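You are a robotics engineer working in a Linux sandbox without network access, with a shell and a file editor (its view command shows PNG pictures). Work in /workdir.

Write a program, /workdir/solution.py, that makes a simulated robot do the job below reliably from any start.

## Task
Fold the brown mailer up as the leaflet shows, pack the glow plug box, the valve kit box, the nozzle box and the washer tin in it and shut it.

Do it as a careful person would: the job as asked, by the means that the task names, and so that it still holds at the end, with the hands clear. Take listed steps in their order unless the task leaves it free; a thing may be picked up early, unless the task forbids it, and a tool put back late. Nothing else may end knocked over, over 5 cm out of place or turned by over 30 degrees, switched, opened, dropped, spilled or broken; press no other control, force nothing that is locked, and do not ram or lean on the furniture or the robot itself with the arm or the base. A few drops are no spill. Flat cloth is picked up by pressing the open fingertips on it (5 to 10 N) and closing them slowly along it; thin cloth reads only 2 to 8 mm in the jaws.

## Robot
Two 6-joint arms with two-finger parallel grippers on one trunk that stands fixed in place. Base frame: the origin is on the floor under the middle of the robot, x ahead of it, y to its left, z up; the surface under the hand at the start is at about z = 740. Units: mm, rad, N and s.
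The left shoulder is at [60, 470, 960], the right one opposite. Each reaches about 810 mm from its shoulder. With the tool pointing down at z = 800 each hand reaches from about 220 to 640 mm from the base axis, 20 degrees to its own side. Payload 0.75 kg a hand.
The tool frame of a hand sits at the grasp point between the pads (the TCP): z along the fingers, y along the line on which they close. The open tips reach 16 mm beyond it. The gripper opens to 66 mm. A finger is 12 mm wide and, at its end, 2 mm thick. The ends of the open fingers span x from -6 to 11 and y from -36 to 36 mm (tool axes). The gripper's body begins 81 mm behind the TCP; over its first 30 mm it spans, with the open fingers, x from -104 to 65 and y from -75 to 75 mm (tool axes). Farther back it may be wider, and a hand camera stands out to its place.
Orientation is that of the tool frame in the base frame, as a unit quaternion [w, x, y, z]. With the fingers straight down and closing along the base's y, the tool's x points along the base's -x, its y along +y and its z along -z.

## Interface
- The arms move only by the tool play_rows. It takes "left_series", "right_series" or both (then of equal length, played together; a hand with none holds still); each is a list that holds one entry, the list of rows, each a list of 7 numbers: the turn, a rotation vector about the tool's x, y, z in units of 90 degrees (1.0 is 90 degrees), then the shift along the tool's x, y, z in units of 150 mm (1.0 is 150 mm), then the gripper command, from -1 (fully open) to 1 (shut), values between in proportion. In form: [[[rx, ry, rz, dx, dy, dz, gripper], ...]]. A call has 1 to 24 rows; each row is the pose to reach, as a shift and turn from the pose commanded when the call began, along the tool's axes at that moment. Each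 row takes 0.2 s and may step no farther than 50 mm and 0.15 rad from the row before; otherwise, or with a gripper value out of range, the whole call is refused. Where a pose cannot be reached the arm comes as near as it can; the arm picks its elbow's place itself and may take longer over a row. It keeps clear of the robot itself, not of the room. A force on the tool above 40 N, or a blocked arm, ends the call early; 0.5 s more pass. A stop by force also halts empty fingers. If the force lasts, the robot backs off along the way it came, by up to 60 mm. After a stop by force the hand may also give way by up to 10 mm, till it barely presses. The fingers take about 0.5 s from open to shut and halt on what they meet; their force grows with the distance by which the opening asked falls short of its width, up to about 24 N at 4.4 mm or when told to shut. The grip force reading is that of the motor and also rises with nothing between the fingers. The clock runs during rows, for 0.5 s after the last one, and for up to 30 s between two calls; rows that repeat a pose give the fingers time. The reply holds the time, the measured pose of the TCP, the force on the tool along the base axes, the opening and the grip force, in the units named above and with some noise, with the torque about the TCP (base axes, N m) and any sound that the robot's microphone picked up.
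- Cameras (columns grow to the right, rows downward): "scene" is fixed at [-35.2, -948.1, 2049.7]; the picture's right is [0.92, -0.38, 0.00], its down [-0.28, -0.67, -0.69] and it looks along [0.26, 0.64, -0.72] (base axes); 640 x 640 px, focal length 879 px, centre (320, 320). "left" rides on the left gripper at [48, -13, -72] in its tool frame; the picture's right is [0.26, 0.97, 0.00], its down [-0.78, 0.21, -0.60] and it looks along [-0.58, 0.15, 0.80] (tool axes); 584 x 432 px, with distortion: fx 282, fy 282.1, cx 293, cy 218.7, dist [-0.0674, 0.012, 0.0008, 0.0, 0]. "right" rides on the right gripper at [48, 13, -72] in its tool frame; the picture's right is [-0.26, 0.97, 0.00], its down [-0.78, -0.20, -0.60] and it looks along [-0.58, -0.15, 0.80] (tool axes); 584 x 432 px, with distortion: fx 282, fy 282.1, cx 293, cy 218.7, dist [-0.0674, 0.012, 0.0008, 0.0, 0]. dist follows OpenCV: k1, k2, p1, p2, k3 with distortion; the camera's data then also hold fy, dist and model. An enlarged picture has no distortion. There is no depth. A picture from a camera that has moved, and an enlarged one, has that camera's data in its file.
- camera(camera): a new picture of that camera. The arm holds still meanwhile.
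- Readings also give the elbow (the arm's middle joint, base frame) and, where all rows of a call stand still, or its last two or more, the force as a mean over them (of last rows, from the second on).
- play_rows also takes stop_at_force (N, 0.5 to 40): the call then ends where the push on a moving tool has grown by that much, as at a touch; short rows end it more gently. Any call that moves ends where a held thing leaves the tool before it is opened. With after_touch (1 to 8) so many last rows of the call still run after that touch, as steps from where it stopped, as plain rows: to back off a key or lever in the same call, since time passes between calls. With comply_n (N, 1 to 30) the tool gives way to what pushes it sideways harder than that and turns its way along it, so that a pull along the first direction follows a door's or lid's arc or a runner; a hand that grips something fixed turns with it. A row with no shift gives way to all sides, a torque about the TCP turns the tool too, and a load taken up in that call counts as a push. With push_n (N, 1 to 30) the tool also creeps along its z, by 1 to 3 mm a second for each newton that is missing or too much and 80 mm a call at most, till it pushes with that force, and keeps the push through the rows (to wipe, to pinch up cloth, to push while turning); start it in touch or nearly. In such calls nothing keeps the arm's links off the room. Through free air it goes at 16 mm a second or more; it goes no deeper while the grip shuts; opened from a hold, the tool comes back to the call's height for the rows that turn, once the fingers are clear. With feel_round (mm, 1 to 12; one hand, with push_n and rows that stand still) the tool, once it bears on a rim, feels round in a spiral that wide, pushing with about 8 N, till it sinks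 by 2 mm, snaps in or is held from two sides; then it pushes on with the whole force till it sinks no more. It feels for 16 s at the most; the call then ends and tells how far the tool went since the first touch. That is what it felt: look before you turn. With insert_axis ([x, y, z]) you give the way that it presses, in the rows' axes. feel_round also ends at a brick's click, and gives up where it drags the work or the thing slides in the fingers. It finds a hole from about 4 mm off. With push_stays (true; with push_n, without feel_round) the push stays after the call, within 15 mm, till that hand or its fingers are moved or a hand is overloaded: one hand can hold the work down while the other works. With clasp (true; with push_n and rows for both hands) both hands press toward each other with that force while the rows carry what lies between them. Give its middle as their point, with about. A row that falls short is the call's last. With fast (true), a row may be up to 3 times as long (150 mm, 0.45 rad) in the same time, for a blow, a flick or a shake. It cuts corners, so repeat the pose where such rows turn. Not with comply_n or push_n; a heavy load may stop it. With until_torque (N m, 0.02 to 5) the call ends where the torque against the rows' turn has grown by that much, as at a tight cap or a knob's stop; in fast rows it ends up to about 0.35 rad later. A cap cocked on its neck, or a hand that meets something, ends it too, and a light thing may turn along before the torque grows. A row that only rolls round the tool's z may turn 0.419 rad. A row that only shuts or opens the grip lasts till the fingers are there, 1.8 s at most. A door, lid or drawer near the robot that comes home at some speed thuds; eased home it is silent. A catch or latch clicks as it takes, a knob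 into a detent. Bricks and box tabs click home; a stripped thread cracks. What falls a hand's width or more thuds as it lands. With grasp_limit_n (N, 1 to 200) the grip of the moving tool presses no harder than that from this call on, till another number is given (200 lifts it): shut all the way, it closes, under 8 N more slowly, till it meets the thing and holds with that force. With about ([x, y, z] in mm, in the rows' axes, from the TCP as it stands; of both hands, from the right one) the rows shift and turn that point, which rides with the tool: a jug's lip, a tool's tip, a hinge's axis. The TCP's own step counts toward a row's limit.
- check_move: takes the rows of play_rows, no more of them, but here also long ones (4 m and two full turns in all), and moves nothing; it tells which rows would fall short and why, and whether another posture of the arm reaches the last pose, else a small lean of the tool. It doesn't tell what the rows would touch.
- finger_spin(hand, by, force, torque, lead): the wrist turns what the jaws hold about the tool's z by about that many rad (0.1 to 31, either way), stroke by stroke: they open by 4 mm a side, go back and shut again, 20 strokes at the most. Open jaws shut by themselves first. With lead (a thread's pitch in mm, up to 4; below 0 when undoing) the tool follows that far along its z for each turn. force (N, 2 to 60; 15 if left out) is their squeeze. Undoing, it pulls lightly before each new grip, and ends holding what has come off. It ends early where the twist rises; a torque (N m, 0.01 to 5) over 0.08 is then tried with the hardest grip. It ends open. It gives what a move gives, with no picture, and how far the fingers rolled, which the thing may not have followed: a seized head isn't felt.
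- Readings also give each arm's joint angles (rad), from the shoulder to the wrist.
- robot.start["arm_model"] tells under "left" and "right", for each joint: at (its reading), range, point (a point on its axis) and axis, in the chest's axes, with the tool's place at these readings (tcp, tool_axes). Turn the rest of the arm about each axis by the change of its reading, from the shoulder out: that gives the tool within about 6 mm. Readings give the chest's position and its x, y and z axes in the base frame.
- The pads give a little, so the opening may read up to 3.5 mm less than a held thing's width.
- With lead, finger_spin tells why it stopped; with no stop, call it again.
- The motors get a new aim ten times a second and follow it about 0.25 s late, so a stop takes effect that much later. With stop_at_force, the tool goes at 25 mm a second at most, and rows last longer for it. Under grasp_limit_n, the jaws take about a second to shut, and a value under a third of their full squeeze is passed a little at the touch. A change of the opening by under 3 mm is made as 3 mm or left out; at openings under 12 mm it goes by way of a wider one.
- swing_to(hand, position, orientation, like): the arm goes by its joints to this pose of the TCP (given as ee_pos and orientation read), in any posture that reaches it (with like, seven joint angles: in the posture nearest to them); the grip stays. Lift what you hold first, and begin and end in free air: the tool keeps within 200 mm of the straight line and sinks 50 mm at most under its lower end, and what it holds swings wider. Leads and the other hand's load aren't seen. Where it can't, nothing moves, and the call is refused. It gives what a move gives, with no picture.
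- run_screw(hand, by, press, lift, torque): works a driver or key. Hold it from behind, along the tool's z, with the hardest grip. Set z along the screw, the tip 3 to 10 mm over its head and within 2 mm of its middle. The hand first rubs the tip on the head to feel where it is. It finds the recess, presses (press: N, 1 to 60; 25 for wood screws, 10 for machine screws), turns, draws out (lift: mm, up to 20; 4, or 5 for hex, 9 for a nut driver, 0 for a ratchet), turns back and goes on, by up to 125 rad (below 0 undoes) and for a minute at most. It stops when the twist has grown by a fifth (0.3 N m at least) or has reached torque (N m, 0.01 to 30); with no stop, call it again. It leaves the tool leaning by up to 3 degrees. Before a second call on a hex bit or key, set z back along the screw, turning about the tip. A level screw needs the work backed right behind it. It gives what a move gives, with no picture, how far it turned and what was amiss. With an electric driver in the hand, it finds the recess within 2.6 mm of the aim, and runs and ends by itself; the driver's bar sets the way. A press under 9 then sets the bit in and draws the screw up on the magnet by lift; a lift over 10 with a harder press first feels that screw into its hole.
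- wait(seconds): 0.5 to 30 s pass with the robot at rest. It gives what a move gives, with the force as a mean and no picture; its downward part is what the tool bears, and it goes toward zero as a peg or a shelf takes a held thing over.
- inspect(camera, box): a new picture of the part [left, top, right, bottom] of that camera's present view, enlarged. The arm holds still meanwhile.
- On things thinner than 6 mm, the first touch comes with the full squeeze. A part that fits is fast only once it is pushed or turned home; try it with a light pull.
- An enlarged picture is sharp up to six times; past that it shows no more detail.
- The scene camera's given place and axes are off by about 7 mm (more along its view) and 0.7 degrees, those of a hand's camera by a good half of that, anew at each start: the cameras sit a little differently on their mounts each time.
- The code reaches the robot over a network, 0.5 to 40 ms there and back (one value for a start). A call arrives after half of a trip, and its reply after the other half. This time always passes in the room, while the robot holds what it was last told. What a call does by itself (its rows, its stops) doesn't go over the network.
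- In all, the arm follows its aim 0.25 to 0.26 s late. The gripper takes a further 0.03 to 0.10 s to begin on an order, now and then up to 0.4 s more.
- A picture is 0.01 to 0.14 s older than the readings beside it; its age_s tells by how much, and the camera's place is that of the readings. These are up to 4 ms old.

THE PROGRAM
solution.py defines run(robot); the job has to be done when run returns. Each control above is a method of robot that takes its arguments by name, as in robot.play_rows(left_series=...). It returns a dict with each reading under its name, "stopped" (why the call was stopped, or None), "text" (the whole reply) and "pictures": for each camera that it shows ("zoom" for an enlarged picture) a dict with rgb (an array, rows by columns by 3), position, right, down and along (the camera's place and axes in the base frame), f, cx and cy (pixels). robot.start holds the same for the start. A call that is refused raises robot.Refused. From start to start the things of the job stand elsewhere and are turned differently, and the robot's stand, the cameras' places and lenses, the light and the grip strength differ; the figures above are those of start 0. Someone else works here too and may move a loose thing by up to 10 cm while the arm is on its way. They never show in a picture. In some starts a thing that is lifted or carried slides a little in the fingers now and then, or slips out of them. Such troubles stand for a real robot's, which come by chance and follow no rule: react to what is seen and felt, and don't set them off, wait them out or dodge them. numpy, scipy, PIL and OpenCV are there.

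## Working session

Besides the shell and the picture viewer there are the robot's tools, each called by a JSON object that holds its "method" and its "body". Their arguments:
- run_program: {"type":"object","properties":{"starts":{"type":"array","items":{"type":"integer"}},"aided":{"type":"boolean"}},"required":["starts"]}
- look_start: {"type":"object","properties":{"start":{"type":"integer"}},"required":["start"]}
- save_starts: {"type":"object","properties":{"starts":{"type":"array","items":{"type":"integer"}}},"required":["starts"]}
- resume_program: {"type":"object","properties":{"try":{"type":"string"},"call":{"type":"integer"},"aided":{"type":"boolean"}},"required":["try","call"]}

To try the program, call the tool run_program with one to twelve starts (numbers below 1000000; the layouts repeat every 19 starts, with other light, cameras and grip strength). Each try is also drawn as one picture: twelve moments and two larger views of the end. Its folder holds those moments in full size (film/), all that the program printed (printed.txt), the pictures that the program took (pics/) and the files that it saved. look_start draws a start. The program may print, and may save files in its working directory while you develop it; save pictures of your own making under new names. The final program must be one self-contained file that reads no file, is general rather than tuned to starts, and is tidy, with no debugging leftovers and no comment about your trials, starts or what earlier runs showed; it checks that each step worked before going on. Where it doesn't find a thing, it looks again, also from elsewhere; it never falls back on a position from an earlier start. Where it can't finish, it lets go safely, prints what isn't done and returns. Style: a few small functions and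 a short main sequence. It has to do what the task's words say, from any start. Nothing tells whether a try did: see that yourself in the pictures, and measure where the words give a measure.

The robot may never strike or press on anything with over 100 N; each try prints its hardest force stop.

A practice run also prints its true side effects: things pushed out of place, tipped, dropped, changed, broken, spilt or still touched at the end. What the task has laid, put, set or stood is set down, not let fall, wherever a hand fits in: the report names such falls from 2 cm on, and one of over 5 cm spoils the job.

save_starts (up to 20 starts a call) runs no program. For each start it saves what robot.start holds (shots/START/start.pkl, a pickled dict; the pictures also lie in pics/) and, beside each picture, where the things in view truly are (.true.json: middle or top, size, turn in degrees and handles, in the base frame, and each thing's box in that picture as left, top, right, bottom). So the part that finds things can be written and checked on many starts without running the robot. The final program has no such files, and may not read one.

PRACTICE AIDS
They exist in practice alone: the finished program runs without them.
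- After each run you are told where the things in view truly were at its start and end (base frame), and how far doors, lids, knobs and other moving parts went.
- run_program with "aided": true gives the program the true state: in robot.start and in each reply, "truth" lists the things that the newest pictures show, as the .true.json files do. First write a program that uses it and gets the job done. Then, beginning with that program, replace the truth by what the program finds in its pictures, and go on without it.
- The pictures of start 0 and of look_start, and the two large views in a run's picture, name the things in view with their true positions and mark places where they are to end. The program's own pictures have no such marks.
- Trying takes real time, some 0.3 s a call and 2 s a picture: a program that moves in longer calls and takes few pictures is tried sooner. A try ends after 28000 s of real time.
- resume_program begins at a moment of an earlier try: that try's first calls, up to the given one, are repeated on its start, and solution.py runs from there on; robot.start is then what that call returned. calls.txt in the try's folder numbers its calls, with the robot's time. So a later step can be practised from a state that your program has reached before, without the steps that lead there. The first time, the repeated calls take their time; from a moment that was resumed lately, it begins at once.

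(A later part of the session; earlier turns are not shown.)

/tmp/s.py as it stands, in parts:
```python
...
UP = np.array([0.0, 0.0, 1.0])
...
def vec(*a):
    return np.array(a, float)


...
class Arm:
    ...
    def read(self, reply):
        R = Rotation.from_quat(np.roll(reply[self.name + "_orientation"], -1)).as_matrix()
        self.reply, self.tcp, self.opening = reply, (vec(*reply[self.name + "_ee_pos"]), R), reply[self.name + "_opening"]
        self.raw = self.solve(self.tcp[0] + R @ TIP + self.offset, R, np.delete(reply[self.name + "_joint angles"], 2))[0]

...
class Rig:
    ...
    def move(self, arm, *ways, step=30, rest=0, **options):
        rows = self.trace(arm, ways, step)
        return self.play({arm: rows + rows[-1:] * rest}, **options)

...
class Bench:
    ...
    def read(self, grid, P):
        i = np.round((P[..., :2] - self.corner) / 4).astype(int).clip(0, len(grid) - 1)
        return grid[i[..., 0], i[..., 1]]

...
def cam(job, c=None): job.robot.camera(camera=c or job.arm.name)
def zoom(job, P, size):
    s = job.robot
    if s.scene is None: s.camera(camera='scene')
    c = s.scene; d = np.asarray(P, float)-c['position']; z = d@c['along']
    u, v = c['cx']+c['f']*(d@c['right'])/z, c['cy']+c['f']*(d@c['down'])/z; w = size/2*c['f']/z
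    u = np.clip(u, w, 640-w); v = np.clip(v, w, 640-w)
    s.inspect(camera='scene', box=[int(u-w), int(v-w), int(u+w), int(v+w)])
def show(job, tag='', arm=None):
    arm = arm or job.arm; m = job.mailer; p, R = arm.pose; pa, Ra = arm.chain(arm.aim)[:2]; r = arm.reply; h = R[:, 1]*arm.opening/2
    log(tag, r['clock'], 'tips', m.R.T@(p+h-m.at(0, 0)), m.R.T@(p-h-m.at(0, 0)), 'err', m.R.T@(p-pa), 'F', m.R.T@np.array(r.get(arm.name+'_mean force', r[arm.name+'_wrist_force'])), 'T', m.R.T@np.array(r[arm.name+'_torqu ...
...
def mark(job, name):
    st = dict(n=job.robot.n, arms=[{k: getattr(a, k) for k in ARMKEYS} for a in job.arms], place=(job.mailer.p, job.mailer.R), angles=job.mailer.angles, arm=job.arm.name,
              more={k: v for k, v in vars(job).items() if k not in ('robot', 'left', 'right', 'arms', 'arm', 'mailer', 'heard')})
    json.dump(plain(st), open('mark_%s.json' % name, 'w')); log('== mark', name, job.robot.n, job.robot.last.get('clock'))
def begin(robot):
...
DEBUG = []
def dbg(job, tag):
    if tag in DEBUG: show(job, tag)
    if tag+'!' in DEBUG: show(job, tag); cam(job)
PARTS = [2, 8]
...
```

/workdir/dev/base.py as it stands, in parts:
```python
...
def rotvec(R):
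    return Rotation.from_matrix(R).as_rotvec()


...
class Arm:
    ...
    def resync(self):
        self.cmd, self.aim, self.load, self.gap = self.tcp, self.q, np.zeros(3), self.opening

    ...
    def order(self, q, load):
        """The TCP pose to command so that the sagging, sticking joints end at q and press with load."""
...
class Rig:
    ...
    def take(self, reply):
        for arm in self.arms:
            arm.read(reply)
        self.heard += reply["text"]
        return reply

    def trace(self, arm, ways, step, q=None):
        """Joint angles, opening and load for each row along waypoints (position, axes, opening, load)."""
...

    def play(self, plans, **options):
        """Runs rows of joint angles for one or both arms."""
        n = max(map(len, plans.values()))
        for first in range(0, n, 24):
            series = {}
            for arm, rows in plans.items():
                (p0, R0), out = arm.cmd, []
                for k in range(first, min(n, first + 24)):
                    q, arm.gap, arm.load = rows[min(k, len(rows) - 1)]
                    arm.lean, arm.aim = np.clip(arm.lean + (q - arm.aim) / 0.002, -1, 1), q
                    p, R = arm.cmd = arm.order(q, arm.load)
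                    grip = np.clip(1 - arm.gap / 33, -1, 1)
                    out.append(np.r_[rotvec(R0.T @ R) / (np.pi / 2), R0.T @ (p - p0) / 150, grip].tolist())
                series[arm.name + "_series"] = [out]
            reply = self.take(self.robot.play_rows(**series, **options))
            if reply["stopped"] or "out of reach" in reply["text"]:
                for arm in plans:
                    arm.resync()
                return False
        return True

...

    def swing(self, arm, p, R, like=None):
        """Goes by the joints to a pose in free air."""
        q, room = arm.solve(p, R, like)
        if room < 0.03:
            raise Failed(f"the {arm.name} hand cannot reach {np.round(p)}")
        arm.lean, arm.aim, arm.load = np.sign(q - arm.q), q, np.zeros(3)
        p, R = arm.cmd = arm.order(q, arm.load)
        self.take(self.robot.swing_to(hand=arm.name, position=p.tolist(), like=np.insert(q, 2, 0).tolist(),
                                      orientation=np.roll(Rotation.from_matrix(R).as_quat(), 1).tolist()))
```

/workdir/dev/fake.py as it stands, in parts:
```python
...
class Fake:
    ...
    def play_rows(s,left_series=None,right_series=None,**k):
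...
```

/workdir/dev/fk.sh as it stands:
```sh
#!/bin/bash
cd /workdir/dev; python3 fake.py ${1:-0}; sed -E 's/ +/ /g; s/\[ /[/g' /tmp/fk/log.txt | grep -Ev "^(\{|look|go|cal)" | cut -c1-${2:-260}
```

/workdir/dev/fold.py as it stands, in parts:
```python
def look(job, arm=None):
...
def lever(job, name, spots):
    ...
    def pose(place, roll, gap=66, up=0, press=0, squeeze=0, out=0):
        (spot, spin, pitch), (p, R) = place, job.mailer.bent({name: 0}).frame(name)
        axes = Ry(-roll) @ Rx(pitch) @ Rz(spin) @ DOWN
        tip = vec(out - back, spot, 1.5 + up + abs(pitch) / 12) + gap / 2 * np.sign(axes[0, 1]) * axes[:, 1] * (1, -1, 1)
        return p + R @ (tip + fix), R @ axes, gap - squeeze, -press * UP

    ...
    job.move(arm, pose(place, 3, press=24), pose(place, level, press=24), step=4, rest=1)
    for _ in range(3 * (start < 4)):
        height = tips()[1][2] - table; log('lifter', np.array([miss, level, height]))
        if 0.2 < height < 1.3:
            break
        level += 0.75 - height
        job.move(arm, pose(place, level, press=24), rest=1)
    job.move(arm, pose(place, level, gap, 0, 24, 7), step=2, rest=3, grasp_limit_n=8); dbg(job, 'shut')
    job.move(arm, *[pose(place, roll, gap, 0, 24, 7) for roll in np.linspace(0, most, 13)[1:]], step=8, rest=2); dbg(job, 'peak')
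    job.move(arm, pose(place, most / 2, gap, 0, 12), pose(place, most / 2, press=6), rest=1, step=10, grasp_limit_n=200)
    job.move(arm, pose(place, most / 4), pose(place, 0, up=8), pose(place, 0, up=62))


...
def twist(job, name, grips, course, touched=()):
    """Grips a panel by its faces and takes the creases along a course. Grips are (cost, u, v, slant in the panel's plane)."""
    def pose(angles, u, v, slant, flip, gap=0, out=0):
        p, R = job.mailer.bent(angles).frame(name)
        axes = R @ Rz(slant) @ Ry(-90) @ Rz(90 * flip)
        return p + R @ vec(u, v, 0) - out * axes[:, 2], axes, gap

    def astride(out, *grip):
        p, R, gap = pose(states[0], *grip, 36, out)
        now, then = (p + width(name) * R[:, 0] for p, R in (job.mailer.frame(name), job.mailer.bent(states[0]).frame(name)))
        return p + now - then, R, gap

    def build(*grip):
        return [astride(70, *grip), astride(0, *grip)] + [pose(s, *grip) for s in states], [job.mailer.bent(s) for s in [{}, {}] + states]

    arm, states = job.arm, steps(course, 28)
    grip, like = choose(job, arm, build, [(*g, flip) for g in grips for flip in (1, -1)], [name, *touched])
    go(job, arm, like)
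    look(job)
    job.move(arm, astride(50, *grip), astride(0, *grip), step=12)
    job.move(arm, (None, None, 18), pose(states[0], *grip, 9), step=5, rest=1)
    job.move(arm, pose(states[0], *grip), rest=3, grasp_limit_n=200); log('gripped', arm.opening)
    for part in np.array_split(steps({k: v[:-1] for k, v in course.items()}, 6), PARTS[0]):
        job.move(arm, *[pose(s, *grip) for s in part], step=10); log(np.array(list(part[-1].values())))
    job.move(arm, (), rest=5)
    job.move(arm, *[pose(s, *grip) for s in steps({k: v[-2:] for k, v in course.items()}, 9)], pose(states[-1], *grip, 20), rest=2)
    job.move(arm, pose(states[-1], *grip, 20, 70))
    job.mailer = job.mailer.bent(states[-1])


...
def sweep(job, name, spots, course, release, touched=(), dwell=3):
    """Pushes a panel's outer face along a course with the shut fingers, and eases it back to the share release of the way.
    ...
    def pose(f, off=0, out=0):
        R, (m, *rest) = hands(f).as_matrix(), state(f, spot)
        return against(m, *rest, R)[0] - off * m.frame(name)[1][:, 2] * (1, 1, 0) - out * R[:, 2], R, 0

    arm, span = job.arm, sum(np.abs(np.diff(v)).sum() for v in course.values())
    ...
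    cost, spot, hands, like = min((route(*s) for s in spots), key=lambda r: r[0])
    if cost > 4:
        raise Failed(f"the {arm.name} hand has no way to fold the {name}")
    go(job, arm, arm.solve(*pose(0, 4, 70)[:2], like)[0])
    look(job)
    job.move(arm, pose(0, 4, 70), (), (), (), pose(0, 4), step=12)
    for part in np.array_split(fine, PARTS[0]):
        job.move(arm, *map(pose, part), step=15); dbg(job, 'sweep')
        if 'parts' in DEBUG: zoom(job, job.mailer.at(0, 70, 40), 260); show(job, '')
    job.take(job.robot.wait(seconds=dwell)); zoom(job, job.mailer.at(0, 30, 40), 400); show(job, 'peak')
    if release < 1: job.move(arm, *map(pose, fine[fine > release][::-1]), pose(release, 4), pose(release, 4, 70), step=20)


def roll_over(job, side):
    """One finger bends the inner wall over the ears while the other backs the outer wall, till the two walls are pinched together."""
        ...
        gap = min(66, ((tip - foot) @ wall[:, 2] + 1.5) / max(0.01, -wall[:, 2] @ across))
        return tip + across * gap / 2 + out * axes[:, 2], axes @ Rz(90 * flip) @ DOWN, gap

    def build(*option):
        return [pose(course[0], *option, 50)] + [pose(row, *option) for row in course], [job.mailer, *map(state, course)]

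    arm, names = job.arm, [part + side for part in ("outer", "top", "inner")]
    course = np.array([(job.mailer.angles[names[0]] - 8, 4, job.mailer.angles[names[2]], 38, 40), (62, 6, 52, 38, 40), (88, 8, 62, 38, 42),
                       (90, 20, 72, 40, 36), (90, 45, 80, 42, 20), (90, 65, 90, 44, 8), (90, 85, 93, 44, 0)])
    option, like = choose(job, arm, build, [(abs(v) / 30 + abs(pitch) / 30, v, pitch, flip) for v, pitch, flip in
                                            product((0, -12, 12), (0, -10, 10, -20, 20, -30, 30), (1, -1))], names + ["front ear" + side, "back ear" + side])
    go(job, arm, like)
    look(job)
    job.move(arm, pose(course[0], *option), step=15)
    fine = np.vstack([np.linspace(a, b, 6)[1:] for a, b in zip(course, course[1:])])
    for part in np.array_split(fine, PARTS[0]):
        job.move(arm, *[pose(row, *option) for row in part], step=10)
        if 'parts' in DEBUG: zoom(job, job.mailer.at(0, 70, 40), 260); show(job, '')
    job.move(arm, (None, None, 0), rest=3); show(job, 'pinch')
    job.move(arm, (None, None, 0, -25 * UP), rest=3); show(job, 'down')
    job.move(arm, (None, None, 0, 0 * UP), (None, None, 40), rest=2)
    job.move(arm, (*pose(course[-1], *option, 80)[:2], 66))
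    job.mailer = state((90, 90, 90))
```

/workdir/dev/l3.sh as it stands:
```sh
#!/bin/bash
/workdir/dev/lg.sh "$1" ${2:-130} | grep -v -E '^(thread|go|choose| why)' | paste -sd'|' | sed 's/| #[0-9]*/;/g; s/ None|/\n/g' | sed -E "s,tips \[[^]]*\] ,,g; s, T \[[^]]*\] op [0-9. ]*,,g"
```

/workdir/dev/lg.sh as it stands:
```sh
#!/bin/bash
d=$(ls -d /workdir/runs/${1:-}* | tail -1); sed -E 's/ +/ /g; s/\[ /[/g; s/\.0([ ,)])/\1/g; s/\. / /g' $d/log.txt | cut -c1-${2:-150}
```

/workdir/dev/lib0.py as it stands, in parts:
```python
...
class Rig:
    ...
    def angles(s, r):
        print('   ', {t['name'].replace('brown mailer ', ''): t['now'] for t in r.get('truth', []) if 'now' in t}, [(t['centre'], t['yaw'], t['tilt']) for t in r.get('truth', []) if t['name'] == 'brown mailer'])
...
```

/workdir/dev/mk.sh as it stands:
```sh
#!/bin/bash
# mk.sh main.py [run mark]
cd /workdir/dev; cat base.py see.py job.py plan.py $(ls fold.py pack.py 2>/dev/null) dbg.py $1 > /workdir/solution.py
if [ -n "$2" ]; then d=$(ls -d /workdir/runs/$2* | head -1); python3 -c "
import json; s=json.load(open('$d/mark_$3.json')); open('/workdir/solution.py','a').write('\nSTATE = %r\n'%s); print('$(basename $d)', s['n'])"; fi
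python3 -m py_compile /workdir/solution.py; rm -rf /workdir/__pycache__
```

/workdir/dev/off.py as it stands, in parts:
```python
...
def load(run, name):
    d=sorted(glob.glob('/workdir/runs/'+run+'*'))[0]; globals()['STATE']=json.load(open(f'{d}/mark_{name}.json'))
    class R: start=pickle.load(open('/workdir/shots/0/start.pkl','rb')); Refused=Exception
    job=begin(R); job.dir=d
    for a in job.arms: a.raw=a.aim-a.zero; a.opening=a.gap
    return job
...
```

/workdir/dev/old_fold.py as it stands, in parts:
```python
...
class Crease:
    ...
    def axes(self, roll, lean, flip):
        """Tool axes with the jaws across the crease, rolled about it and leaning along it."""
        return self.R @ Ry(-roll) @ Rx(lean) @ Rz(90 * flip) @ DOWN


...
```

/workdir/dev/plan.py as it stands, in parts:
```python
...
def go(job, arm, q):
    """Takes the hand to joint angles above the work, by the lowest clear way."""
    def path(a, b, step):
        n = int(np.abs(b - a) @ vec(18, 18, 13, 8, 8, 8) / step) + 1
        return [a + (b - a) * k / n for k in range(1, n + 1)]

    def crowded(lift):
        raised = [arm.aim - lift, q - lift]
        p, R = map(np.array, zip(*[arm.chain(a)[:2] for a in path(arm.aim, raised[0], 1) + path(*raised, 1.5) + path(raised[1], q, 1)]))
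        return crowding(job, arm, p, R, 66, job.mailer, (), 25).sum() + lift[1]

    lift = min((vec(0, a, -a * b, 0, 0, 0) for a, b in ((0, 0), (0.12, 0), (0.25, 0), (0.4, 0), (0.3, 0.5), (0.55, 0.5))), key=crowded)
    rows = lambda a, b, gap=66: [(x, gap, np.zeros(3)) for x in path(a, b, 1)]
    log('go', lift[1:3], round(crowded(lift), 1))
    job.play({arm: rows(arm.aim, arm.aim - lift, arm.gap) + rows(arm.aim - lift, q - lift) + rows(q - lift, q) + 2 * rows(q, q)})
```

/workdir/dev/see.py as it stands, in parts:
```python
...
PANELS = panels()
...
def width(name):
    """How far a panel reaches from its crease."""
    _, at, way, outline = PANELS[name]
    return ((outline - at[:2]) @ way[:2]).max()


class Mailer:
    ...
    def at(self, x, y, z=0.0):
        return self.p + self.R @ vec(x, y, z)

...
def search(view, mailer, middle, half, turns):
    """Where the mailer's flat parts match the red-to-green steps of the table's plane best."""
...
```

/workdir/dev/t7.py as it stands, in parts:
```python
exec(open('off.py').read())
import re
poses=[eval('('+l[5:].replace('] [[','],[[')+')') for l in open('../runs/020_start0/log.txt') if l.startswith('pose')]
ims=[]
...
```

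View /workdir/pics/m.png

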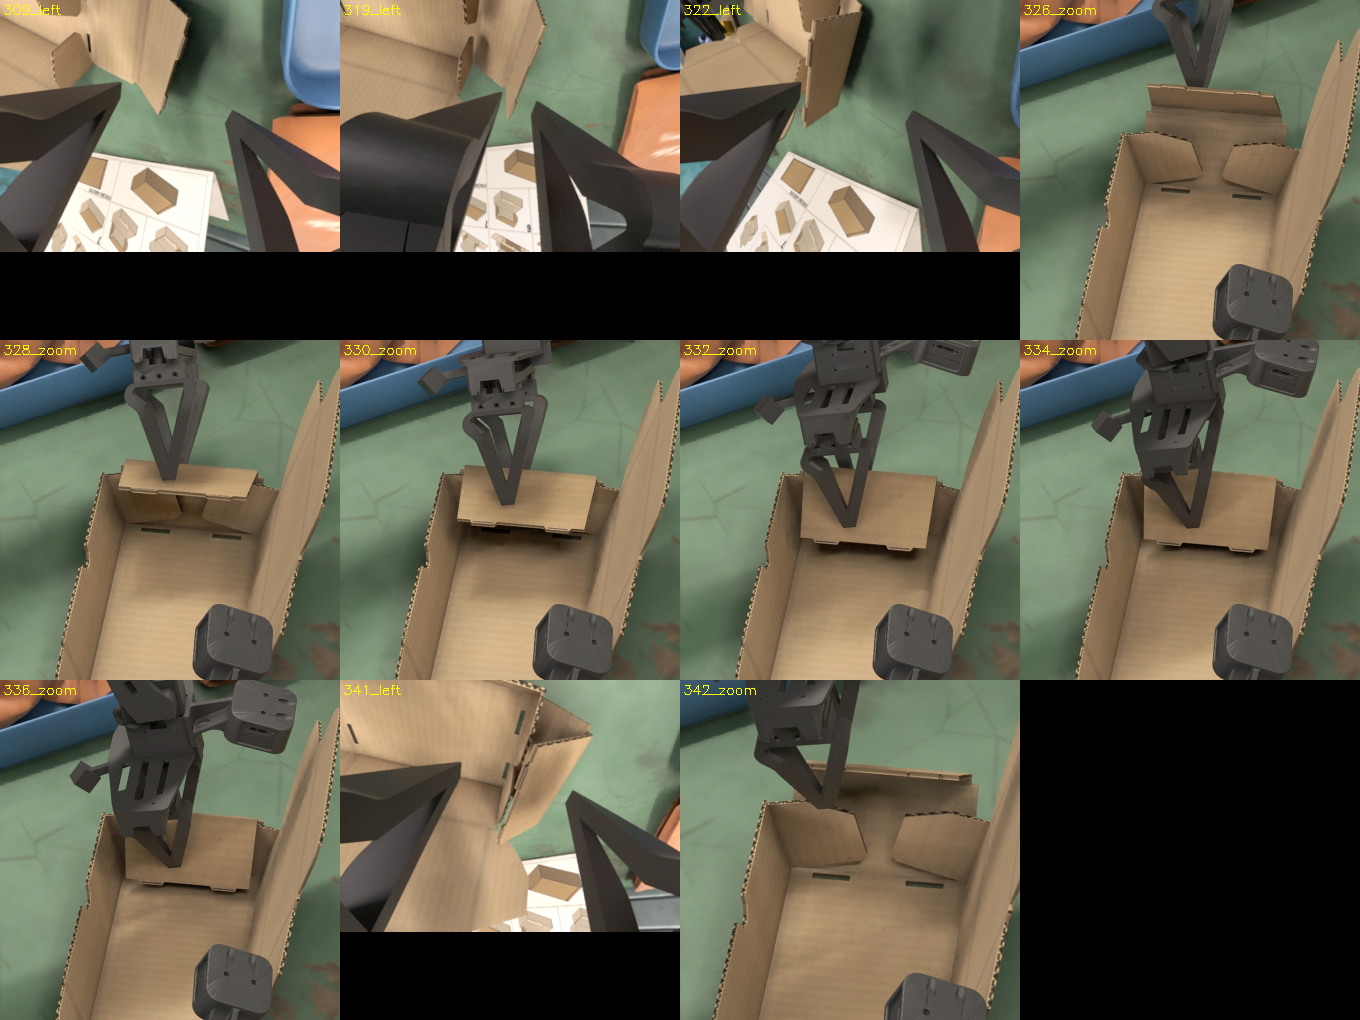

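```bash
cd /workdir/dev; python3 - <<'E'
s=open('fold.py').read()
s=s.replace('''        return p + R @ vec(u, v, 0) - out * axes[:, 2], axes, gap

    def astride(out, *grip):
        p, R, gap = pose(states[0], *grip, 36, out)''','''        return p + R @ vec(u, v, 0) - out * axes[:, 2], axes, gap, -angles.get("push", 0) * job.mailer.R @ PANELS[name][2]

    def astride(out, *grip):
        p, R, gap, _ = pose(states[0], *grip, 36, max(out, width(name) - 22 - grip[0]))''')
open('fold.py','w').write(s)
E
cat > m11.py <<'E'
def run(robot):
    job = begin(robot); L, Rt = job.arms; PARTS[0] = 8
    S = lambda *rows: dict(zip(('outerL', 'topL', 'innerL', 'push'), zip(*rows)))
    twist(job, 'innerL', [(abs(s) / 40 + abs(v) / 40, 20, v, s) for s in (0, -15, 15, -30, 30) for v in (0, -15, 15)],
          S((2, 6, 62, 0), (4, 10, 80, 0), (4, 15, 88, 12), (4, 85, 25, 12), (4, 75, 28, 0), (60, 45, 20, 0), (28, 42, 32, 0)))
    look(job); mark(job, 'tws')
E
./mk.sh m11.py 055 turned; ./fk.sh | grep -v tips
```

```text
055_start0 250
ok 0 16 calls 2 pics 31 s
choose 1.03 [20, 0, 15, 1]
gripped 2.5
[4. 10. 80. 0.]
[4. 20.8 82.8 12. ]
[4. 44.2 61.8 12. ]
[4. 67.5 40.8 12. ]
[4. 81.7 26. 8. ]
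[15.2 69. 26.4 0. ]
[37.6 57. 23.2 0. ]
[60. 45. 20. 0.]
== mark tws 268 31.20000000000001
```

{"method": "resume_program", "body": {"try": "055_start0", "call": 250, "aided": true}}

```text
start 0: the program ran to its end; ended at 580 s after 18 calls; force stops 0; side effects: mailer right inner is still touched; picture: runs/056_start0/film.png
truly, at the start (base frame, mm): brown mailer middle [368.0, 226.0, 741.0], turned -86.0 degrees; glow plug box middle [544.0, -130.0, 762.0], turned -83.0 degrees; brown mailer inside top [372.0, 227.0, 743.0], turned -86.0 degrees; valve kit box middle [478.0, -105.0, 761.0], turned -83.0 degrees; nozzle box middle [362.0, -106.0, 762.0], turned -89.0 degrees; washer tin middle [418.0, -182.0, 761.0], turned -86.0 degrees; spares board middle [452.0, -137.0, 746.0], turned -86.0 degrees; blue cloth middle [396.0, -345.0, 758.0], its own corners [[513.0, -305.0, 751.0], [476.0, -386.0, 741.0], [299.0, -335.0, 741.0], [396.0, -254.0, 748.0]], 26% lying open; brown mailer right front ear middle [294.0, 108.0, 741.0], turned to -0.0 degrees (shut 90.0, open 0.0); brown mailer right outer wall middle [376.0, 104.0, 741.0], turned to -0.0 degrees (shut 90.0, open 0.0); brown mailer right wall top middle [378.0, 72.0, 741.0], turned to 0.0 degrees (shut 90.0, open 0.0); brown mailer front wall middle [285.0, 221.0, 741.0], turned to 0.0 degrees (shut 90.0, open 0.0); brown mailer right inner wall middle [380.0, 40.0, 741.0], turned to 0.0 degrees (shut 90.0, open 0.0); brown mailer right back ear middle [456.0, 118.0, 741.0], turned to 0.0 degrees (shut 90.0, open 0.0); brown mailer back wall middle [451.0, 232.0, 741.0], turned to -0.0 degrees (shut 90.0, open 0.0); brown mailer left front ear middle [279.0, 335.0,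 741.0], turned to -0.0 degrees (shut 90.0, open 0.0)
truly, at the end (base frame, mm): brown mailer middle [398.0, 195.0, 742.0], turned -121.0 degrees; glow plug box middle [544.0, -130.0, 762.0], turned -83.0 degrees; brown mailer inside top [402.0, 193.0, 743.0], turned -121.0 degrees; valve kit box middle [478.0, -105.0, 761.0], turned -83.0 degrees; nozzle box middle [362.0, -106.0, 762.0], turned -89.0 degrees; washer tin middle [418.0, -182.0, 761.0], turned -86.0 degrees; brown mailer right inner wall middle [304.0, 35.0, 741.0], turned to 0.1 degrees (shut 90.0, open 0.0); brown mailer right wall top middle [320.0, 62.0, 741.0], turned to -0.0 degrees (shut 90.0, open 0.0); brown mailer right outer wall middle [336.0, 90.0, 742.0], turned to -0.1 degrees (shut 90.0, open 0.0); brown mailer right back ear middle [395.0, 66.0, 768.0], turned to -0.9 degrees (shut 90.0, open 0.0); brown mailer right front ear middle [288.0, 129.0, 768.0], turned to -0.8 degrees (shut 90.0, open 0.0); brown mailer left inner wall middle [481.0, 335.0, 791.0], turned to 52.6 degrees (shut 90.0, open 0.0); brown mailer left lid wing middle [525.0, 240.0, 848.0], turned to 0.1 degrees (shut 90.0, open 0.0); brown mailer left front ear middle [412.0, 293.0, 774.0], turned to 87.1 degrees (shut 90.0, open 0.0); brown mailer left wall top middle [475.0, 326.0, 763.0], turned to 1.3 degrees (shut 90.0, open 0.0); brown mailer left back ear middle [478.0, 253.0, 775.0], turned to 90.0 degrees (shut 90.0, open 0.0)
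truly, parts that move: brown mailer right front ear turns from 90 (shut) to 0 (open) degrees: -0 at the start, -0.8 to -0 on the way, -0.8 at the end; brown mailer right outer wall turns from 90 (shut) to 0 (open) degrees: -0 at the start, -0.1 to 2.4 on the way, -0.1 at the end; brown mailer right wall top turns from 90 (shut) to 0 (open) degrees: 0 at the start, -0.2 to 2 on the way, -0 at the end; brown mailer front wall turns from 90 (shut) to 0 (open) degrees: 0 at the start, 0 to 75.5 on the way, 75.4 at the end; brown mailer right inner wall turns from 90 (shut) to 0 (open) degrees: 0 at the start, 0 to 1.3 on the way, 0.1 at the end; brown mailer right back ear turns from 90 (shut) to 0 (open) degrees: 0 at the start, -1 to 0 on the way, -0.9 at the end; brown mailer back wall turns from 90 (shut) to 0 (open) degrees: -0 at the start, -0 to 73.7 on the way, 73 at the end; brown mailer left front ear turns from 90 (shut) to 0 (open) degrees: -0 at the start, -0 to 87.2 on the way, 87.1 at the end
```

```bash
cd /workdir/dev; ./l3.sh
```

```text
 #251 LFE=87 LBE=90 x=398 y=201 z=742 yaw=-30; LIW=34|look 0.77 53 [-1.4 -2.3 -1.7] -0.2 F=74 B=73 FE=92 BE=90 I=36| TXT 255 562.7 ['stopped in row 9 (left hand): the held thing left the tool; the commanded pose is now the measured one'] stopped ; LOW=3 LIW=54 LWT=5; LIW=61 LWT=7 x=401|gripped 2.1; LIW=79 LWT=11|[4 10 80 0.]; LOW=5 LIW=92|[4 20.8 82.8 12 ]; y=197|[4 44.2 61.8 12 ]; LOW=8 LIW=95|[4 67.5 40.8 12 ]|[4 81.7 26 8 ]; ROW=2 LIW=92 LWT=8 z=746 tilt=3|[15.2 69 26.4 0 ]; RWT=2 LOW=12 z=754 tilt=6|[37.6 57 23.2 0 ]; LOW=44 LIW=73 LWT=6 z=747 tilt=3|[60 45 20 0.]; RWT=0; ROW=0 LOW=24 LIW=60 LWT=2 z=741 tilt=0; LIW=53 x=398|look 0.15 9 [2.7 -1 0.3] -0.3 F=74 B=73 FE=92 BE=90 O=27 T=42 I=32|== mark tws 268 None
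```

```bash
cd /workdir/dev; python3 - <<'E'
s=open('fold.py').read()
s=s.replace(''', axes, gap, -angles.get("push", 0) * job.mailer.R @ PANELS[name][2]
''',''', axes, gap
''').replace("p, R, gap, _ = pose(states[0]","p, R, gap = pose(states[0]")
s=s.replace('''* (1, 1, 0) - out * R[:, 2], R, 0
''','''* (1, 1, 0) - out * R[:, 2], R, 0, -m.angles.get("press", 0) * UP - m.angles.get("push", 0) * m.R @ PANELS[name][2]
''')
s=s.replace("; zoom(job, job.mailer.at(0, 30, 40), 400); show(job, 'peak')","; dbg(job, 'peak')")
open('fold.py','w').write(s)
E
cat > m11.py <<'E'
def run(robot):
    job = begin(robot); L, Rt = job.arms; PARTS[0] = 8; DEBUG[:] = ['sweep!']
    S = lambda *rows: dict(zip(('outerL', 'topL', 'innerL', 'press', 'push'), zip(*rows)))
    sweep(job, 'innerL', [(0, (48, 32, 26, 28, 32, 35, 35, 35), 0)], S((0, 0, 28, 0, 0), (0, 3, 60, 0, 0), (0, 6, 90, 0, 0), (0, 10, 120, 0, 0), (0, 40, 120, 0, 0), (0, 63, 120, 0, 0), (0, 63, 120, 20, 0), (0, 100, 84, 20, 12)), 0.3, dwell=1)
    cam(job); job.mailer.angles.update({'topL': 42, 'innerL': 58})
    look(job); mark(job, 'pre')
E
./mk.sh m11.py 055 turned; ./fk.sh | grep -v tips
```

```text
055_start0 250
ok 0 15 calls 11 pics 38 s
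thread 1.69 [(1.0, 28, 90, 90), (0.5, 28, 90, 90), (0.1, 40, 90, 90), (0.0, 28, 90, 90), (0.0, 28, 90, 90), (0.0, 28, 90, 90), (0.0, 28, 90, 90), (0.0, 28, 90, 90), (0.0, 28, 90, 90), (0.0, 28, 90, 90), (0.0, 28, 90, 90)]
== mark pre 276 38.4
```

{"method": "resume_program", "body": {"try": "055_start0", "call": 250, "aided": true}}

```text
start 0: the program ran to its end; ended at 588 s after 26 calls; force stops 0; side effects: mailer right inner is still touched; picture: runs/057_start0/film.png
truly, at the start (base frame, mm): brown mailer middle [368.0, 226.0, 741.0], turned -86.0 degrees; glow plug box middle [544.0, -130.0, 762.0], turned -83.0 degrees; brown mailer inside top [372.0, 227.0, 743.0], turned -86.0 degrees; valve kit box middle [478.0, -105.0, 761.0], turned -83.0 degrees; nozzle box middle [362.0, -106.0, 762.0], turned -89.0 degrees; washer tin middle [418.0, -182.0, 761.0], turned -86.0 degrees; spares board middle [452.0, -137.0, 746.0], turned -86.0 degrees; blue cloth middle [396.0, -345.0, 758.0], its own corners [[513.0, -305.0, 751.0], [476.0, -386.0, 741.0], [299.0, -335.0, 741.0], [396.0, -254.0, 748.0]], 26% lying open; brown mailer right front ear middle [294.0, 108.0, 741.0], turned to -0.0 degrees (shut 90.0, open 0.0); brown mailer right outer wall middle [376.0, 104.0, 741.0], turned to -0.0 degrees (shut 90.0, open 0.0); brown mailer right wall top middle [378.0, 72.0, 741.0], turned to 0.0 degrees (shut 90.0, open 0.0); brown mailer front wall middle [285.0, 221.0, 741.0], turned to 0.0 degrees (shut 90.0, open 0.0); brown mailer right inner wall middle [380.0, 40.0, 741.0], turned to 0.0 degrees (shut 90.0, open 0.0); brown mailer right back ear middle [456.0, 118.0, 741.0], turned to 0.0 degrees (shut 90.0, open 0.0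); brown mailer back wall middle [451.0, 232.0, 741.0], turned to -0.0 degrees (shut 90.0, open 0.0); brown mailer left front ear middle [279.0, 335.0, 741.0], turned to -0.0 degrees (shut 90.0, open 0.0)
truly, at the end (base frame, mm): brown mailer middle [395.0, 202.0, 742.0], turned -119.0 degrees; glow plug box middle [544.0, -130.0, 762.0], turned -83.0 degrees; brown mailer inside top [399.0, 200.0, 743.0], turned -119.0 degrees; valve kit box middle [478.0, -105.0, 761.0], turned -83.0 degrees; nozzle box middle [362.0, -106.0, 762.0], turned -89.0 degrees; washer tin middle [418.0, -182.0, 761.0], turned -86.0 degrees; brown mailer right inner wall middle [305.0, 39.0, 741.0], turned to 0.4 degrees (shut 90.0, open 0.0); brown mailer right wall top middle [320.0, 66.0, 741.0], turned to -0.3 degrees (shut 90.0, open 0.0); brown mailer right outer wall middle [336.0, 95.0, 742.0], turned to -0.1 degrees (shut 90.0, open 0.0); brown mailer left inner wall middle [480.0, 355.0, 777.0], turned to 38.1 degrees (shut 90.0, open 0.0); brown mailer right back ear middle [395.0, 72.0, 768.0], turned to -1.0 degrees (shut 90.0, open 0.0); brown mailer right front ear middle [287.0, 132.0, 768.0], turned to -0.8 degrees (shut 90.0, open 0.0); brown mailer left wall top middle [469.0, 337.0, 754.0], turned to 1.1 degrees (shut 90.0, open 0.0); brown mailer left lid wing middle [520.0, 251.0, 848.0], turned to 0.1 degrees (shut 90.0, open 0.0); brown mailer left outer wall middle [454.0, 309.0, 747.0], turned to 11.6 degrees (shut 90.0, open 0.0); brown mailer left back ear middle [473.0, 262.0, 775.0], turned to 90.0 degrees (shut 90.0, open 0.0)
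truly, parts that move: brown mailer right front ear turns from 90 (shut) to 0 (open) degrees: -0 at the start, -0.8 to -0 on the way, -0.8 at the end; brown mailer right outer wall turns from 90 (shut) to 0 (open) degrees: -0 at the start, -0.1 to 2.4 on the way, -0.1 at the end; brown mailer right wall top turns from 90 (shut) to 0 (open) degrees: 0 at the start, -0.5 to 2 on the way, -0.3 at the end; brown mailer front wall turns from 90 (shut) to 0 (open) degrees: 0 at the start, 0 to 75.4 on the way, 75.4 at the end; brown mailer right inner wall turns from 90 (shut) to 0 (open) degrees: 0 at the start, 0 to 0.9 on the way, 0.4 at the end; brown mailer right back ear turns from 90 (shut) to 0 (open) degrees: 0 at the start, -1 to 0 on the way, -1 at the end; brown mailer back wall turns from 90 (shut) to 0 (open) degrees: -0 at the start, -0 to 73 on the way, 73 at the end; brown mailer left front ear turns from 90 (shut) to 0 (open) degrees: -0 at the start, -0 to 87.2 on the way, 87.2 at the end
```

```bash
cd /workdir/dev; ./l3.sh
```

```text
 #251 LFE=87 LBE=90 FW=75 x=398 y=201 z=742 yaw=-30; LIW=34|look 0.83 217 [-1.3 0.5 1.6] -0.1 F=74 B=74 FE=85 BE=94 I=33; LIW=44|sweep 567.1 [-0.9 199 26.1] err [-0.9 7.7 2.8] F [2.8 5.9 3.2]; LIW=67|sweep 568.8 [-0.5 180.1 37.7] err [-0.4 15.3 10.9] F [2.8 8.1 4.2]; RWT=2 ROW=2 LOW=13 LIW=59 LWT=6 z=753 tilt=5|sweep 570.6 [3.4 157.6 35.7] err [3.4 7.6 10.8] F [0 3.3 2.8]; RWT=-0 ROW=0 LOW=31 LIW=52 z=741 tilt=0|sweep 572.3 [2.5 151.3 28.5] err [2.6 15.4 9.1] F [2.4 7 2.6]; LOW=23 LIW=59 LWT=8|sweep 574 [2.1 154.6 19.9] err [2.2 28.1 6.4] F [0.2 10.9 7.9]; LOW=16 LIW=65|sweep 575.6 [1.9 157.6 12.5] err [1.9 34.2 2.3] F [5.3 15.6 7.8]; LOW=9 LIW=71 LWT=11 x=395|sweep 577.1 [-3.4 158.5 4.7] err [-3.4 36 -5.8] F [2.3 16.5 5.7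]|sweep 578.7 [-4 157.8 5.4] err [-3.9 38.9 -5 ] F [8.7 27.6 4.8]; LOW=27 LIW=53 LWT=6; LOW=12 LIW=38 LWT=1|look 0.57 34 [-2.9 -7.1 1.2] 0.4 F=72 B=74 FE=85 BE=94 T=45 I=59|== mark pre 276 None
```

```bash
cd /workdir/dev; python3 - <<'E'
s=open('fold.py').read()
s=s.replace(''', R, 0, -m.angles.get("press", 0) * UP - m.angles.get("push", 0) * m.R @ PANELS[name][2]
''',''', R, 0
''')
s=s.replace('''(90, 20, 72, 40, 36), (90, 45, 80, 42, 20), (90, 65, 90, 44, 8), (90, 85, 93, 44, 0)])''','''(90, 10, 90, 32, 40), (90, 10, 120, 22, 25), (90, 35, 118, 15, 12), (90, 55, 116, 14, 4)])''')
s=s.replace('''    job.move(arm, (None, None, 0), rest=3); show(job, 'pinch')
    job.move(arm, (None, None, 0, -25 * UP), rest=3); show(job, 'down')
    job.move(arm, (None, None, 0, 0 * UP), (None, None, 40), rest=2)
''','''    job.move(arm, (None, None, 0), rest=2, grasp_limit_n=10); show(job, 'pinch')
    for u in (16, 24, 34, 46):
        job.move(arm, (*pose((90, 90, 90, u, 0), *option)[:2], 0, -12 * UP), step=4, rest=1); show(job, 'down')
    job.move(arm, (None, None, 0, 0 * UP), rest=2, grasp_limit_n=200); show(job, 'pinch'); cam(job); mark(job, 'pinched')
    job.move(arm, (None, None, 40), rest=2)
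''').replace("zoom(job, job.mailer.at(0, 70, 40), 260); show(job, '')","show(job, '')")
open('fold.py','w').write(s)
E
cat > m11.py <<'E'
def run(robot):
    job = begin(robot); L, Rt = job.arms; PARTS[0] = 6; DEBUG[:] = ['parts']
    roll_over(job, 'L'); cam(job); zoom(job, job.mailer.at(0, 70, 40), 200)
    mark(job, 'so')
E
./mk.sh m11.py 055 tws; ./fk.sh | grep -v tips
```

```text
055_start0 263
ok 0 17 calls 4 pics 30 s
choose 0.46 [0, -10, -1]
== mark pinched 280 27.900000000000006
== mark so 285 30.300000000000008
```

{"method": "resume_program", "body": {"try": "055_start0", "call": 263, "aided": true}}

```text
start 0: the program ran to its end; ended at 609 s after 22 calls; force stops 0; side effects: mailer right inner is still touched; picture: runs/058_start0/film.png
truly, at the start (base frame, mm): brown mailer middle [368.0, 226.0, 741.0], turned -86.0 degrees; glow plug box middle [544.0, -130.0, 762.0], turned -83.0 degrees; brown mailer inside top [372.0, 227.0, 743.0], turned -86.0 degrees; valve kit box middle [478.0, -105.0, 761.0], turned -83.0 degrees; nozzle box middle [362.0, -106.0, 762.0], turned -89.0 degrees; washer tin middle [418.0, -182.0, 761.0], turned -86.0 degrees; spares board middle [452.0, -137.0, 746.0], turned -86.0 degrees; blue cloth middle [396.0, -345.0, 758.0], its own corners [[513.0, -305.0, 751.0], [476.0, -386.0, 741.0], [299.0, -335.0, 741.0], [396.0, -254.0, 748.0]], 26% lying open; brown mailer right front ear middle [294.0, 108.0, 741.0], turned to -0.0 degrees (shut 90.0, open 0.0); brown mailer right outer wall middle [376.0, 104.0, 741.0], turned to -0.0 degrees (shut 90.0, open 0.0); brown mailer right wall top middle [378.0, 72.0, 741.0], turned to 0.0 degrees (shut 90.0, open 0.0); brown mailer front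 wall middle [285.0, 221.0, 741.0], turned to 0.0 degrees (shut 90.0, open 0.0); brown mailer right inner wall middle [380.0, 40.0, 741.0], turned to 0.0 degrees (shut 90.0, open 0.0); brown mailer right back ear middle [456.0, 118.0, 741.0], turned to 0.0 degrees (shut 90.0, open 0.0); brown mailer back wall middle [451.0, 232.0, 741.0], turned to -0.0 degrees (shut 90.0, open 0.0); brown mailer left front ear middle [279.0, 335.0, 741.0], turned to -0.0 degrees (shut 90.0, open 0.0)
truly, at the end (base frame, mm): brown mailer middle [401.0, 202.0, 741.0], turned -120.0 degrees; glow plug box middle [544.0, -130.0, 762.0], turned -83.0 degrees; brown mailer inside top [404.0, 200.0, 743.0], turned -120.0 degrees; valve kit box middle [478.0, -105.0, 761.0], turned -83.0 degrees; nozzle box middle [362.0, -106.0, 762.0], turned -89.0 degrees; washer tin middle [418.0, -182.0, 761.0], turned -86.0 degrees; brown mailer right inner wall middle [306.0, 41.0, 741.0], turned to 0.0 degrees (shut 90.0, open 0.0); brown mailer right wall top middle [322.0, 68.0, 741.0], turned to -0.0 degrees (shut 90.0, open 0.0); brown mailer right outer wall middle [339.0, 96.0, 742.0], turned to 0.0 degrees (shut 90.0, open 0.0); brown mailer left inner wall middle [456.0, 297.0, 811.0], turned to 72.4 degrees (shut 90.0, open 0.0); brown mailer right back ear middle [396.0, 73.0, 768.0], turned to -0.9 degrees (shut 90.0, open 0.0); brown mailer right front ear middle [291.0, 134.0, 768.0], turned to -0.8 degrees (shut 90.0, open 0.0); brown mailer left lid wing middle [523.0, 250.0, 849.0], turned to 0.1 degrees (shut 90.0, open 0.0); brown mailer left wall top middle [467.0, 315.0, 790.0], turned to 17.2 degrees (shut 90.0, open 0.0); brown mailer left front ear middle [414.0, 299.0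, 774.0], turned to 87.2 degrees (shut 90.0, open 0.0); brown mailer left back ear middle [480.0, 262.0, 774.0], turned to 86.2 degrees (shut 90.0, open 0.0)
truly, parts that move: brown mailer right front ear turns from 90 (shut) to 0 (open) degrees: -0 at the start, -0.8 to -0 on the way, -0.8 at the end; brown mailer right outer wall turns from 90 (shut) to 0 (open) degrees: -0 at the start, -0 to 2.4 on the way, 0 at the end; brown mailer right wall top turns from 90 (shut) to 0 (open) degrees: 0 at the start, -0.3 to 0.5 on the way, -0 at the end; brown mailer front wall turns from 90 (shut) to 0 (open) degrees: 0 at the start, 0 to 75.4 on the way, 75.4 at the end; brown mailer right inner wall turns from 90 (shut) to 0 (open) degrees: 0 at the start, 0 to 0.6 on the way, 0 at the end; brown mailer right back ear turns from 90 (shut) to 0 (open) degrees: 0 at the start, -1 to 0 on the way, -0.9 at the end; brown mailer back wall turns from 90 (shut) to 0 (open) degrees: -0 at the start, -0 to 73 on the way, 73 at the end; brown mailer left front ear turns from 90 (shut) to 0 (open) degrees: -0 at the start, -0 to 90.7 on the way, 87.2 at the end
```

```bash
cd /workdir/dev; ./lg.sh "" 170 | sed -E 's/ T \[[^]]*\]//' | tail -n +8
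```

```text
 #269 LIW=67 LWT=6 LOW=87
 591.4 tips [0.3 98.5 50.8] [0.3 62 83.5] err [0.3 2.3 1.4] F [2.2 1.3 3.3] op 49 0.6
 #270 LIW=90 LWT=11 LOW=91 LFE=91
 593 tips [1.4 95.5 35.9] [1.3 62.2 64.2] err [1.3 1.5 2.1] F [1 2.8 6 ] op 43.7 0.1
 TXT 271 595.2 ['stopped in row 5 (left hand): the held thing left the tool; the commanded pose is now the measured one'] stopped in row 5 (left hand): the held thing lef
 #271 LIW=126 LWT=13
 595.2 tips [0.3 94.1 45 ] [0.4 75.3 53.8] err [0 0 0.] F [-2.9 -0.6 -0.4] op 20.7 18.4
 #272 x=402 z=746 tilt=2
 597.2 tips [5.2 93.2 56.7] [5.2 75.7 60.5] err [5.1 -3.2 7.4] F [8 0.7 -5.1] op 17.9 21.0
 #273 ROW=2 LWT=17
 598.7 tips [5.4 93.5 57 ] [5.5 76.5 58.3] err [5.4 -4 8 ] F [7.3 -0.4 -3.1] op 17.1 18.8
pinch 599.8 tips [5.3 93.8 56.8] [5.2 76.4 58 ] err [5.2 -4 7.7] F [7.6 -0.3 -3.5] op 17.5 10.5
 #275 ROW=0 LWT=20 z=741 tilt=0
down 600.9 tips [3 95.9 51.4] [3.1 78.6 51.4] err [3 -2.3 7.8] F [-0.7 -0.5 14.8] op 17.3 11.0
 #276 LIW=123
down 602.2 tips [4.5 95.9 50.2] [4.5 78.4 50.2] err [4.4 -2.3 14.6] F [-7.3 -0.3 24.5] op 17.5 10.3
 #277 LIW=119 LWT=30
down 604.1 tips [7.2 96.4 45.7] [7.2 77.6 45.6] err [7.2 -2.5 20.1] F [-11.5 -0.5 28.1] op 18.8 10.8
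 #278 LIW=116 LWT=37
down 605.6 tips [11.4 96.4 34.4] [11.3 73.2 34.3] err [11.3 -4.7 20.8] F [-7.8 -2.6 25.8] op 23.2 10.3
pinch 606.9 tips [11.5 95.9 33.5] [11.4 73.9 33.5] err [11.3 -4.6 19.9] F [-8.5 -1.7 21.7] op 22 21.3
== mark pinched 280 None
 #281 LWT=35
 #282 LIW=72 LWT=17 LFE=87 LBE=86
== mark so 285 None
```

```bash
cd /workdir/dev; python3 - <<'E'
s=open('base.py').read()
a=s.index('    def play(self'); b=s.index('    def swing(')
s=s[:a]+'''    def play(self, arm, rows, **options):
        """Runs rows of joint angles, opening and load. Tells whether they all ran."""
        while rows:
            (p0, R0), out = arm.cmd, []
            for q, arm.gap, arm.load in rows[:24]:
                arm.lean, arm.aim = np.clip(arm.lean + (q - arm.aim) / 0.002, -1, 1), q
                p, R = arm.cmd = arm.order(q, arm.load)
                out.append(np.r_[rotvec(R0.T @ R) / (np.pi / 2), R0.T @ (p - p0) / 150, np.clip(1 - arm.gap / 33, -1, 1)].tolist())
            reply = self.take(self.robot.play_rows(**{arm.name + "_series": [out]}, **options))
            let_slip = re.search(r"row (\\d+).*left the tool", reply["stopped"] or "")
            if reply["stopped"] or "out of reach" in reply["text"]:
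                arm.resync()
                if not let_slip:
                    return False
            rows = rows[max(1, int(let_slip[1]) - 1) if let_slip else 24:]
        return True

    def move(self, arm, *ways, step=30, rest=0, **options):
        rows = self.trace(arm, ways, step)
        return self.play(arm, rows + rows[-1:] * rest, **options)

'''+s[b:]
s='import re\n'+s
open('base.py','w').write(s)
s=open('plan.py').read()
s=s.replace("job.play({arm: rows(arm.aim, arm.aim - lift, arm.gap) + rows(arm.aim - lift, q - lift) + rows(q - lift, q) + 2 * rows(q, q)})","job.play(arm, rows(arm.aim, arm.aim - lift, arm.gap) + rows(arm.aim - lift, q - lift) + rows(q - lift, q) + 2 * rows(q, q))")
open('plan.py','w').write(s)
s=open('fold.py').read()
s=s.replace("pose(states[-1], *grip, 20), rest=2)","pose(states[-1], *grip, 30), rest=2)").replace("pose(states[-1], *grip, 20, 70))","pose(states[-1], *grip, 30, 100 - grip[0]))")
s=s.replace("[astride(70, *grip), astride(0, *grip)]","[astride(60, *grip), astride(0, *grip)]").replace("job.move(arm, astride(50, *grip), astride(0","job.move(arm, astride(45, *grip), astride(0").replace("max(out, width(name) - 22 - grip[0]))","out + width(name) - 22 - grip[0])")
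open('fold.py','w').write(s)
E
cat > m11.py <<'E'
def run(robot):
    job = begin(robot); L, Rt = job.arms; PARTS[0] = 2
    S = lambda *rows: dict(zip(('outerL', 'topL', 'innerL'), zip(*rows)))
    G = lambda u: [(abs(s) / 20 + abs(v) / 40, u, v, s) for s in (0, -10, 10, -20, 20) for v in (0, -15, 15)]
    twist(job, 'innerL', G(37), S((2, 6, 62), (45, 6, 50), (92, 3, 28), (46, 2, 36)))
    mark(job, 't1'); PARTS[0] = 4
    twist(job, 'innerL', G(-6), S((50, 0, 5), (15, 100, 5), (44, 52, 10))); job.mailer.angles['innerL'] = 33
    look(job); mark(job, 'tws')
E
./mk.sh m11.py 055 turned; ./fk.sh | grep -v tips
```

```text
055_start0 250
0 FAILED Failed('the left hand has no way to get there') [('run', 1041), ('twist', 801), ('choose', 656)]
choose 0.52 [37, 0, 10, 1]
gripped 2.5
[45. 6. 50.]
[92. 3. 28.]
== mark t1 262 27.9
choose 6 None
 why (-6, 0, 0, -1) ['', '', 'topL/f=8.2', 'topL/f=8.2', 'topL/f=8.2', 'topL/f=8.2', 'topL/f=8.2', 'topL/f=8.5', 'topL/f=8.7']
 why (-6, 0, 0, 1) ['', '', 'topL/f=8.2', 'topL/f=8.2', 'topL/f=8.2', 'topL/f=8.2', 'wingL=8.8', 'lid=8.8', 'topL/f=8.7']
```

{"method": "resume_program", "body": {"try": "055_start0", "call": 250, "aided": true}}

```text
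start 0: the program crashed; ended at 577 s after 12 calls; force stops 0; side effects: mailer right inner is still touched; picture: runs/059_start0/film.png
truly, at the start (base frame, mm): brown mailer middle [368.0, 226.0, 741.0], turned -86.0 degrees; glow plug box middle [544.0, -130.0, 762.0], turned -83.0 degrees; brown mailer inside top [372.0, 227.0, 743.0], turned -86.0 degrees; valve kit box middle [478.0, -105.0, 761.0], turned -83.0 degrees; nozzle box middle [362.0, -106.0, 762.0], turned -89.0 degrees; washer tin middle [418.0, -182.0, 761.0], turned -86.0 degrees; spares board middle [452.0, -137.0, 746.0], turned -86.0 degrees; blue cloth middle [396.0, -345.0, 758.0], its own corners [[513.0, -305.0, 751.0], [476.0, -386.0, 741.0], [299.0, -335.0, 741.0], [396.0, -254.0, 748.0]], 26% lying open; brown mailer right front ear middle [294.0, 108.0, 741.0], turned to -0.0 degrees (shut 90.0, open 0.0); brown mailer right outer wall middle [376.0, 104.0, 741.0], turned to -0.0 degrees (shut 90.0, open 0.0); brown mailer right wall top middle [378.0, 72.0, 741.0], turned to 0.0 degrees (shut 90.0, open 0.0); brown mailer front wall middle [285.0, 221.0, 741.0], turned to 0.0 degrees (shut 90.0, open 0.0); brown mailer right inner wall middle [380.0, 40.0, 741.0], turned to 0.0 degrees (shut 90.0, open 0.0); brown mailer right back ear middle [456.0, 118.0, 741.0], turned to 0.0 degrees (shut 90.0, open 0.0); brown mailer back wall middle [451.0, 232.0, 741.0], turned to -0.0 degrees (shut 90.0, open 0.0); brown mailer left front ear middle [279.0, 335.0, 741.0], turned to -0.0 degrees (shut 90.0, open 0.0)
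truly, at the end (base frame, mm): brown mailer middle [399.0, 201.0, 742.0], turned -120.0 degrees; glow plug box middle [544.0, -130.0, 762.0], turned -83.0 degrees; brown mailer inside top [402.0, 199.0, 743.0], turned -120.0 degrees; valve kit box middle [478.0, -105.0, 761.0], turned -83.0 degrees; nozzle box middle [362.0, -106.0, 762.0], turned -89.0 degrees; washer tin middle [418.0, -182.0, 761.0], turned -86.0 degrees; brown mailer right inner wall middle [305.0, 40.0, 741.0], turned to 0.4 degrees (shut 90.0, open 0.0); brown mailer right wall top middle [321.0, 67.0, 741.0], turned to -0.3 degrees (shut 90.0, open 0.0); brown mailer right outer wall middle [337.0, 95.0, 742.0], turned to 0.0 degrees (shut 90.0, open 0.0); brown mailer left inner wall middle [469.0, 325.0, 816.0], turned to 35.3 degrees (shut 90.0, open 0.0); brown mailer right back ear middle [396.0, 72.0, 768.0], turned to -0.9 degrees (shut 90.0, open 0.0); brown mailer right front ear middle [289.0, 133.0, 768.0], turned to -0.8 degrees (shut 90.0, open 0.0); brown mailer left wall top middle [466.0, 319.0, 786.0], turned to 1.5 degrees (shut 90.0, open 0.0); brown mailer left lid wing middle [525.0, 248.0, 848.0], turned to 0.1 degrees (shut 90.0, open 0.0); brown mailer right lid wing middle [422.0, 69.0, 848.0], turned to 0.0 degrees (shut 90.0, open 0.0); brown mailer left front ear middle [411.0, 299.0, 774.0], turned to 87.2 degrees (shut 90.0, open 0.0)
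truly, parts that move: brown mailer right front ear turns from 90 (shut) to 0 (open) degrees: -0 at the start, -0.8 to -0 on the way, -0.8 at the end; brown mailer right outer wall turns from 90 (shut) to 0 (open) degrees: -0 at the start, -0 to 2.4 on the way, 0 at the end; brown mailer right wall top turns from 90 (shut) to 0 (open) degrees: 0 at the start, -0.3 to 0 on the way, -0.3 at the end; brown mailer front wall turns from 90 (shut) to 0 (open) degrees: 0 at the start, 0 to 75.4 on the way, 75.4 at the end; brown mailer right inner wall turns from 90 (shut) to 0 (open) degrees: 0 at the start, 0 to 0.4 on the way, 0.4 at the end; brown mailer right back ear turns from 90 (shut) to 0 (open) degrees: 0 at the start, -1 to 0 on the way, -0.9 at the end; brown mailer back wall turns from 90 (shut) to 0 (open) degrees: -0 at the start, -0 to 73 on the way, 73 at the end; brown mailer left front ear turns from 90 (shut) to 0 (open) degrees: -0 at the start, -0 to 89.1 on the way, 87.2 at the end
Traceback (most recent call last):
  File "solution.py", line 1041, in run
    twist(job, 'innerL', G(-6), S((50, 0, 5), (15, 100, 5), (44, 52, 10))); job.mailer.angles['innerL'] = 33
    ~~~~~^^^^^^^^^^^^^^^^^^^^^^^^^^^^^^^^^^^^^^^^^^^^^^^^^^^^^^^^^^^^^^^^^
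  File "solution.py", line 801, in twist
    grip, like = choose(job, arm, build, [(*g, flip) for g in grips for flip in (1, -1)], [name, *touched])
                 ~~~~~~^^^^^^^^^^^^^^^^^^^^^^^^^^^^^^^^^^^^^^^^^^^^^^^^^^^^^^^^^^^^^^^^^^^^^^^^^^^^^^^^^^^^
  File "solution.py", line 656, in choose
    raise Failed(f"the {arm.name} hand has no way to get there")
<run_path>.Failed: the left hand has no way to get there
```

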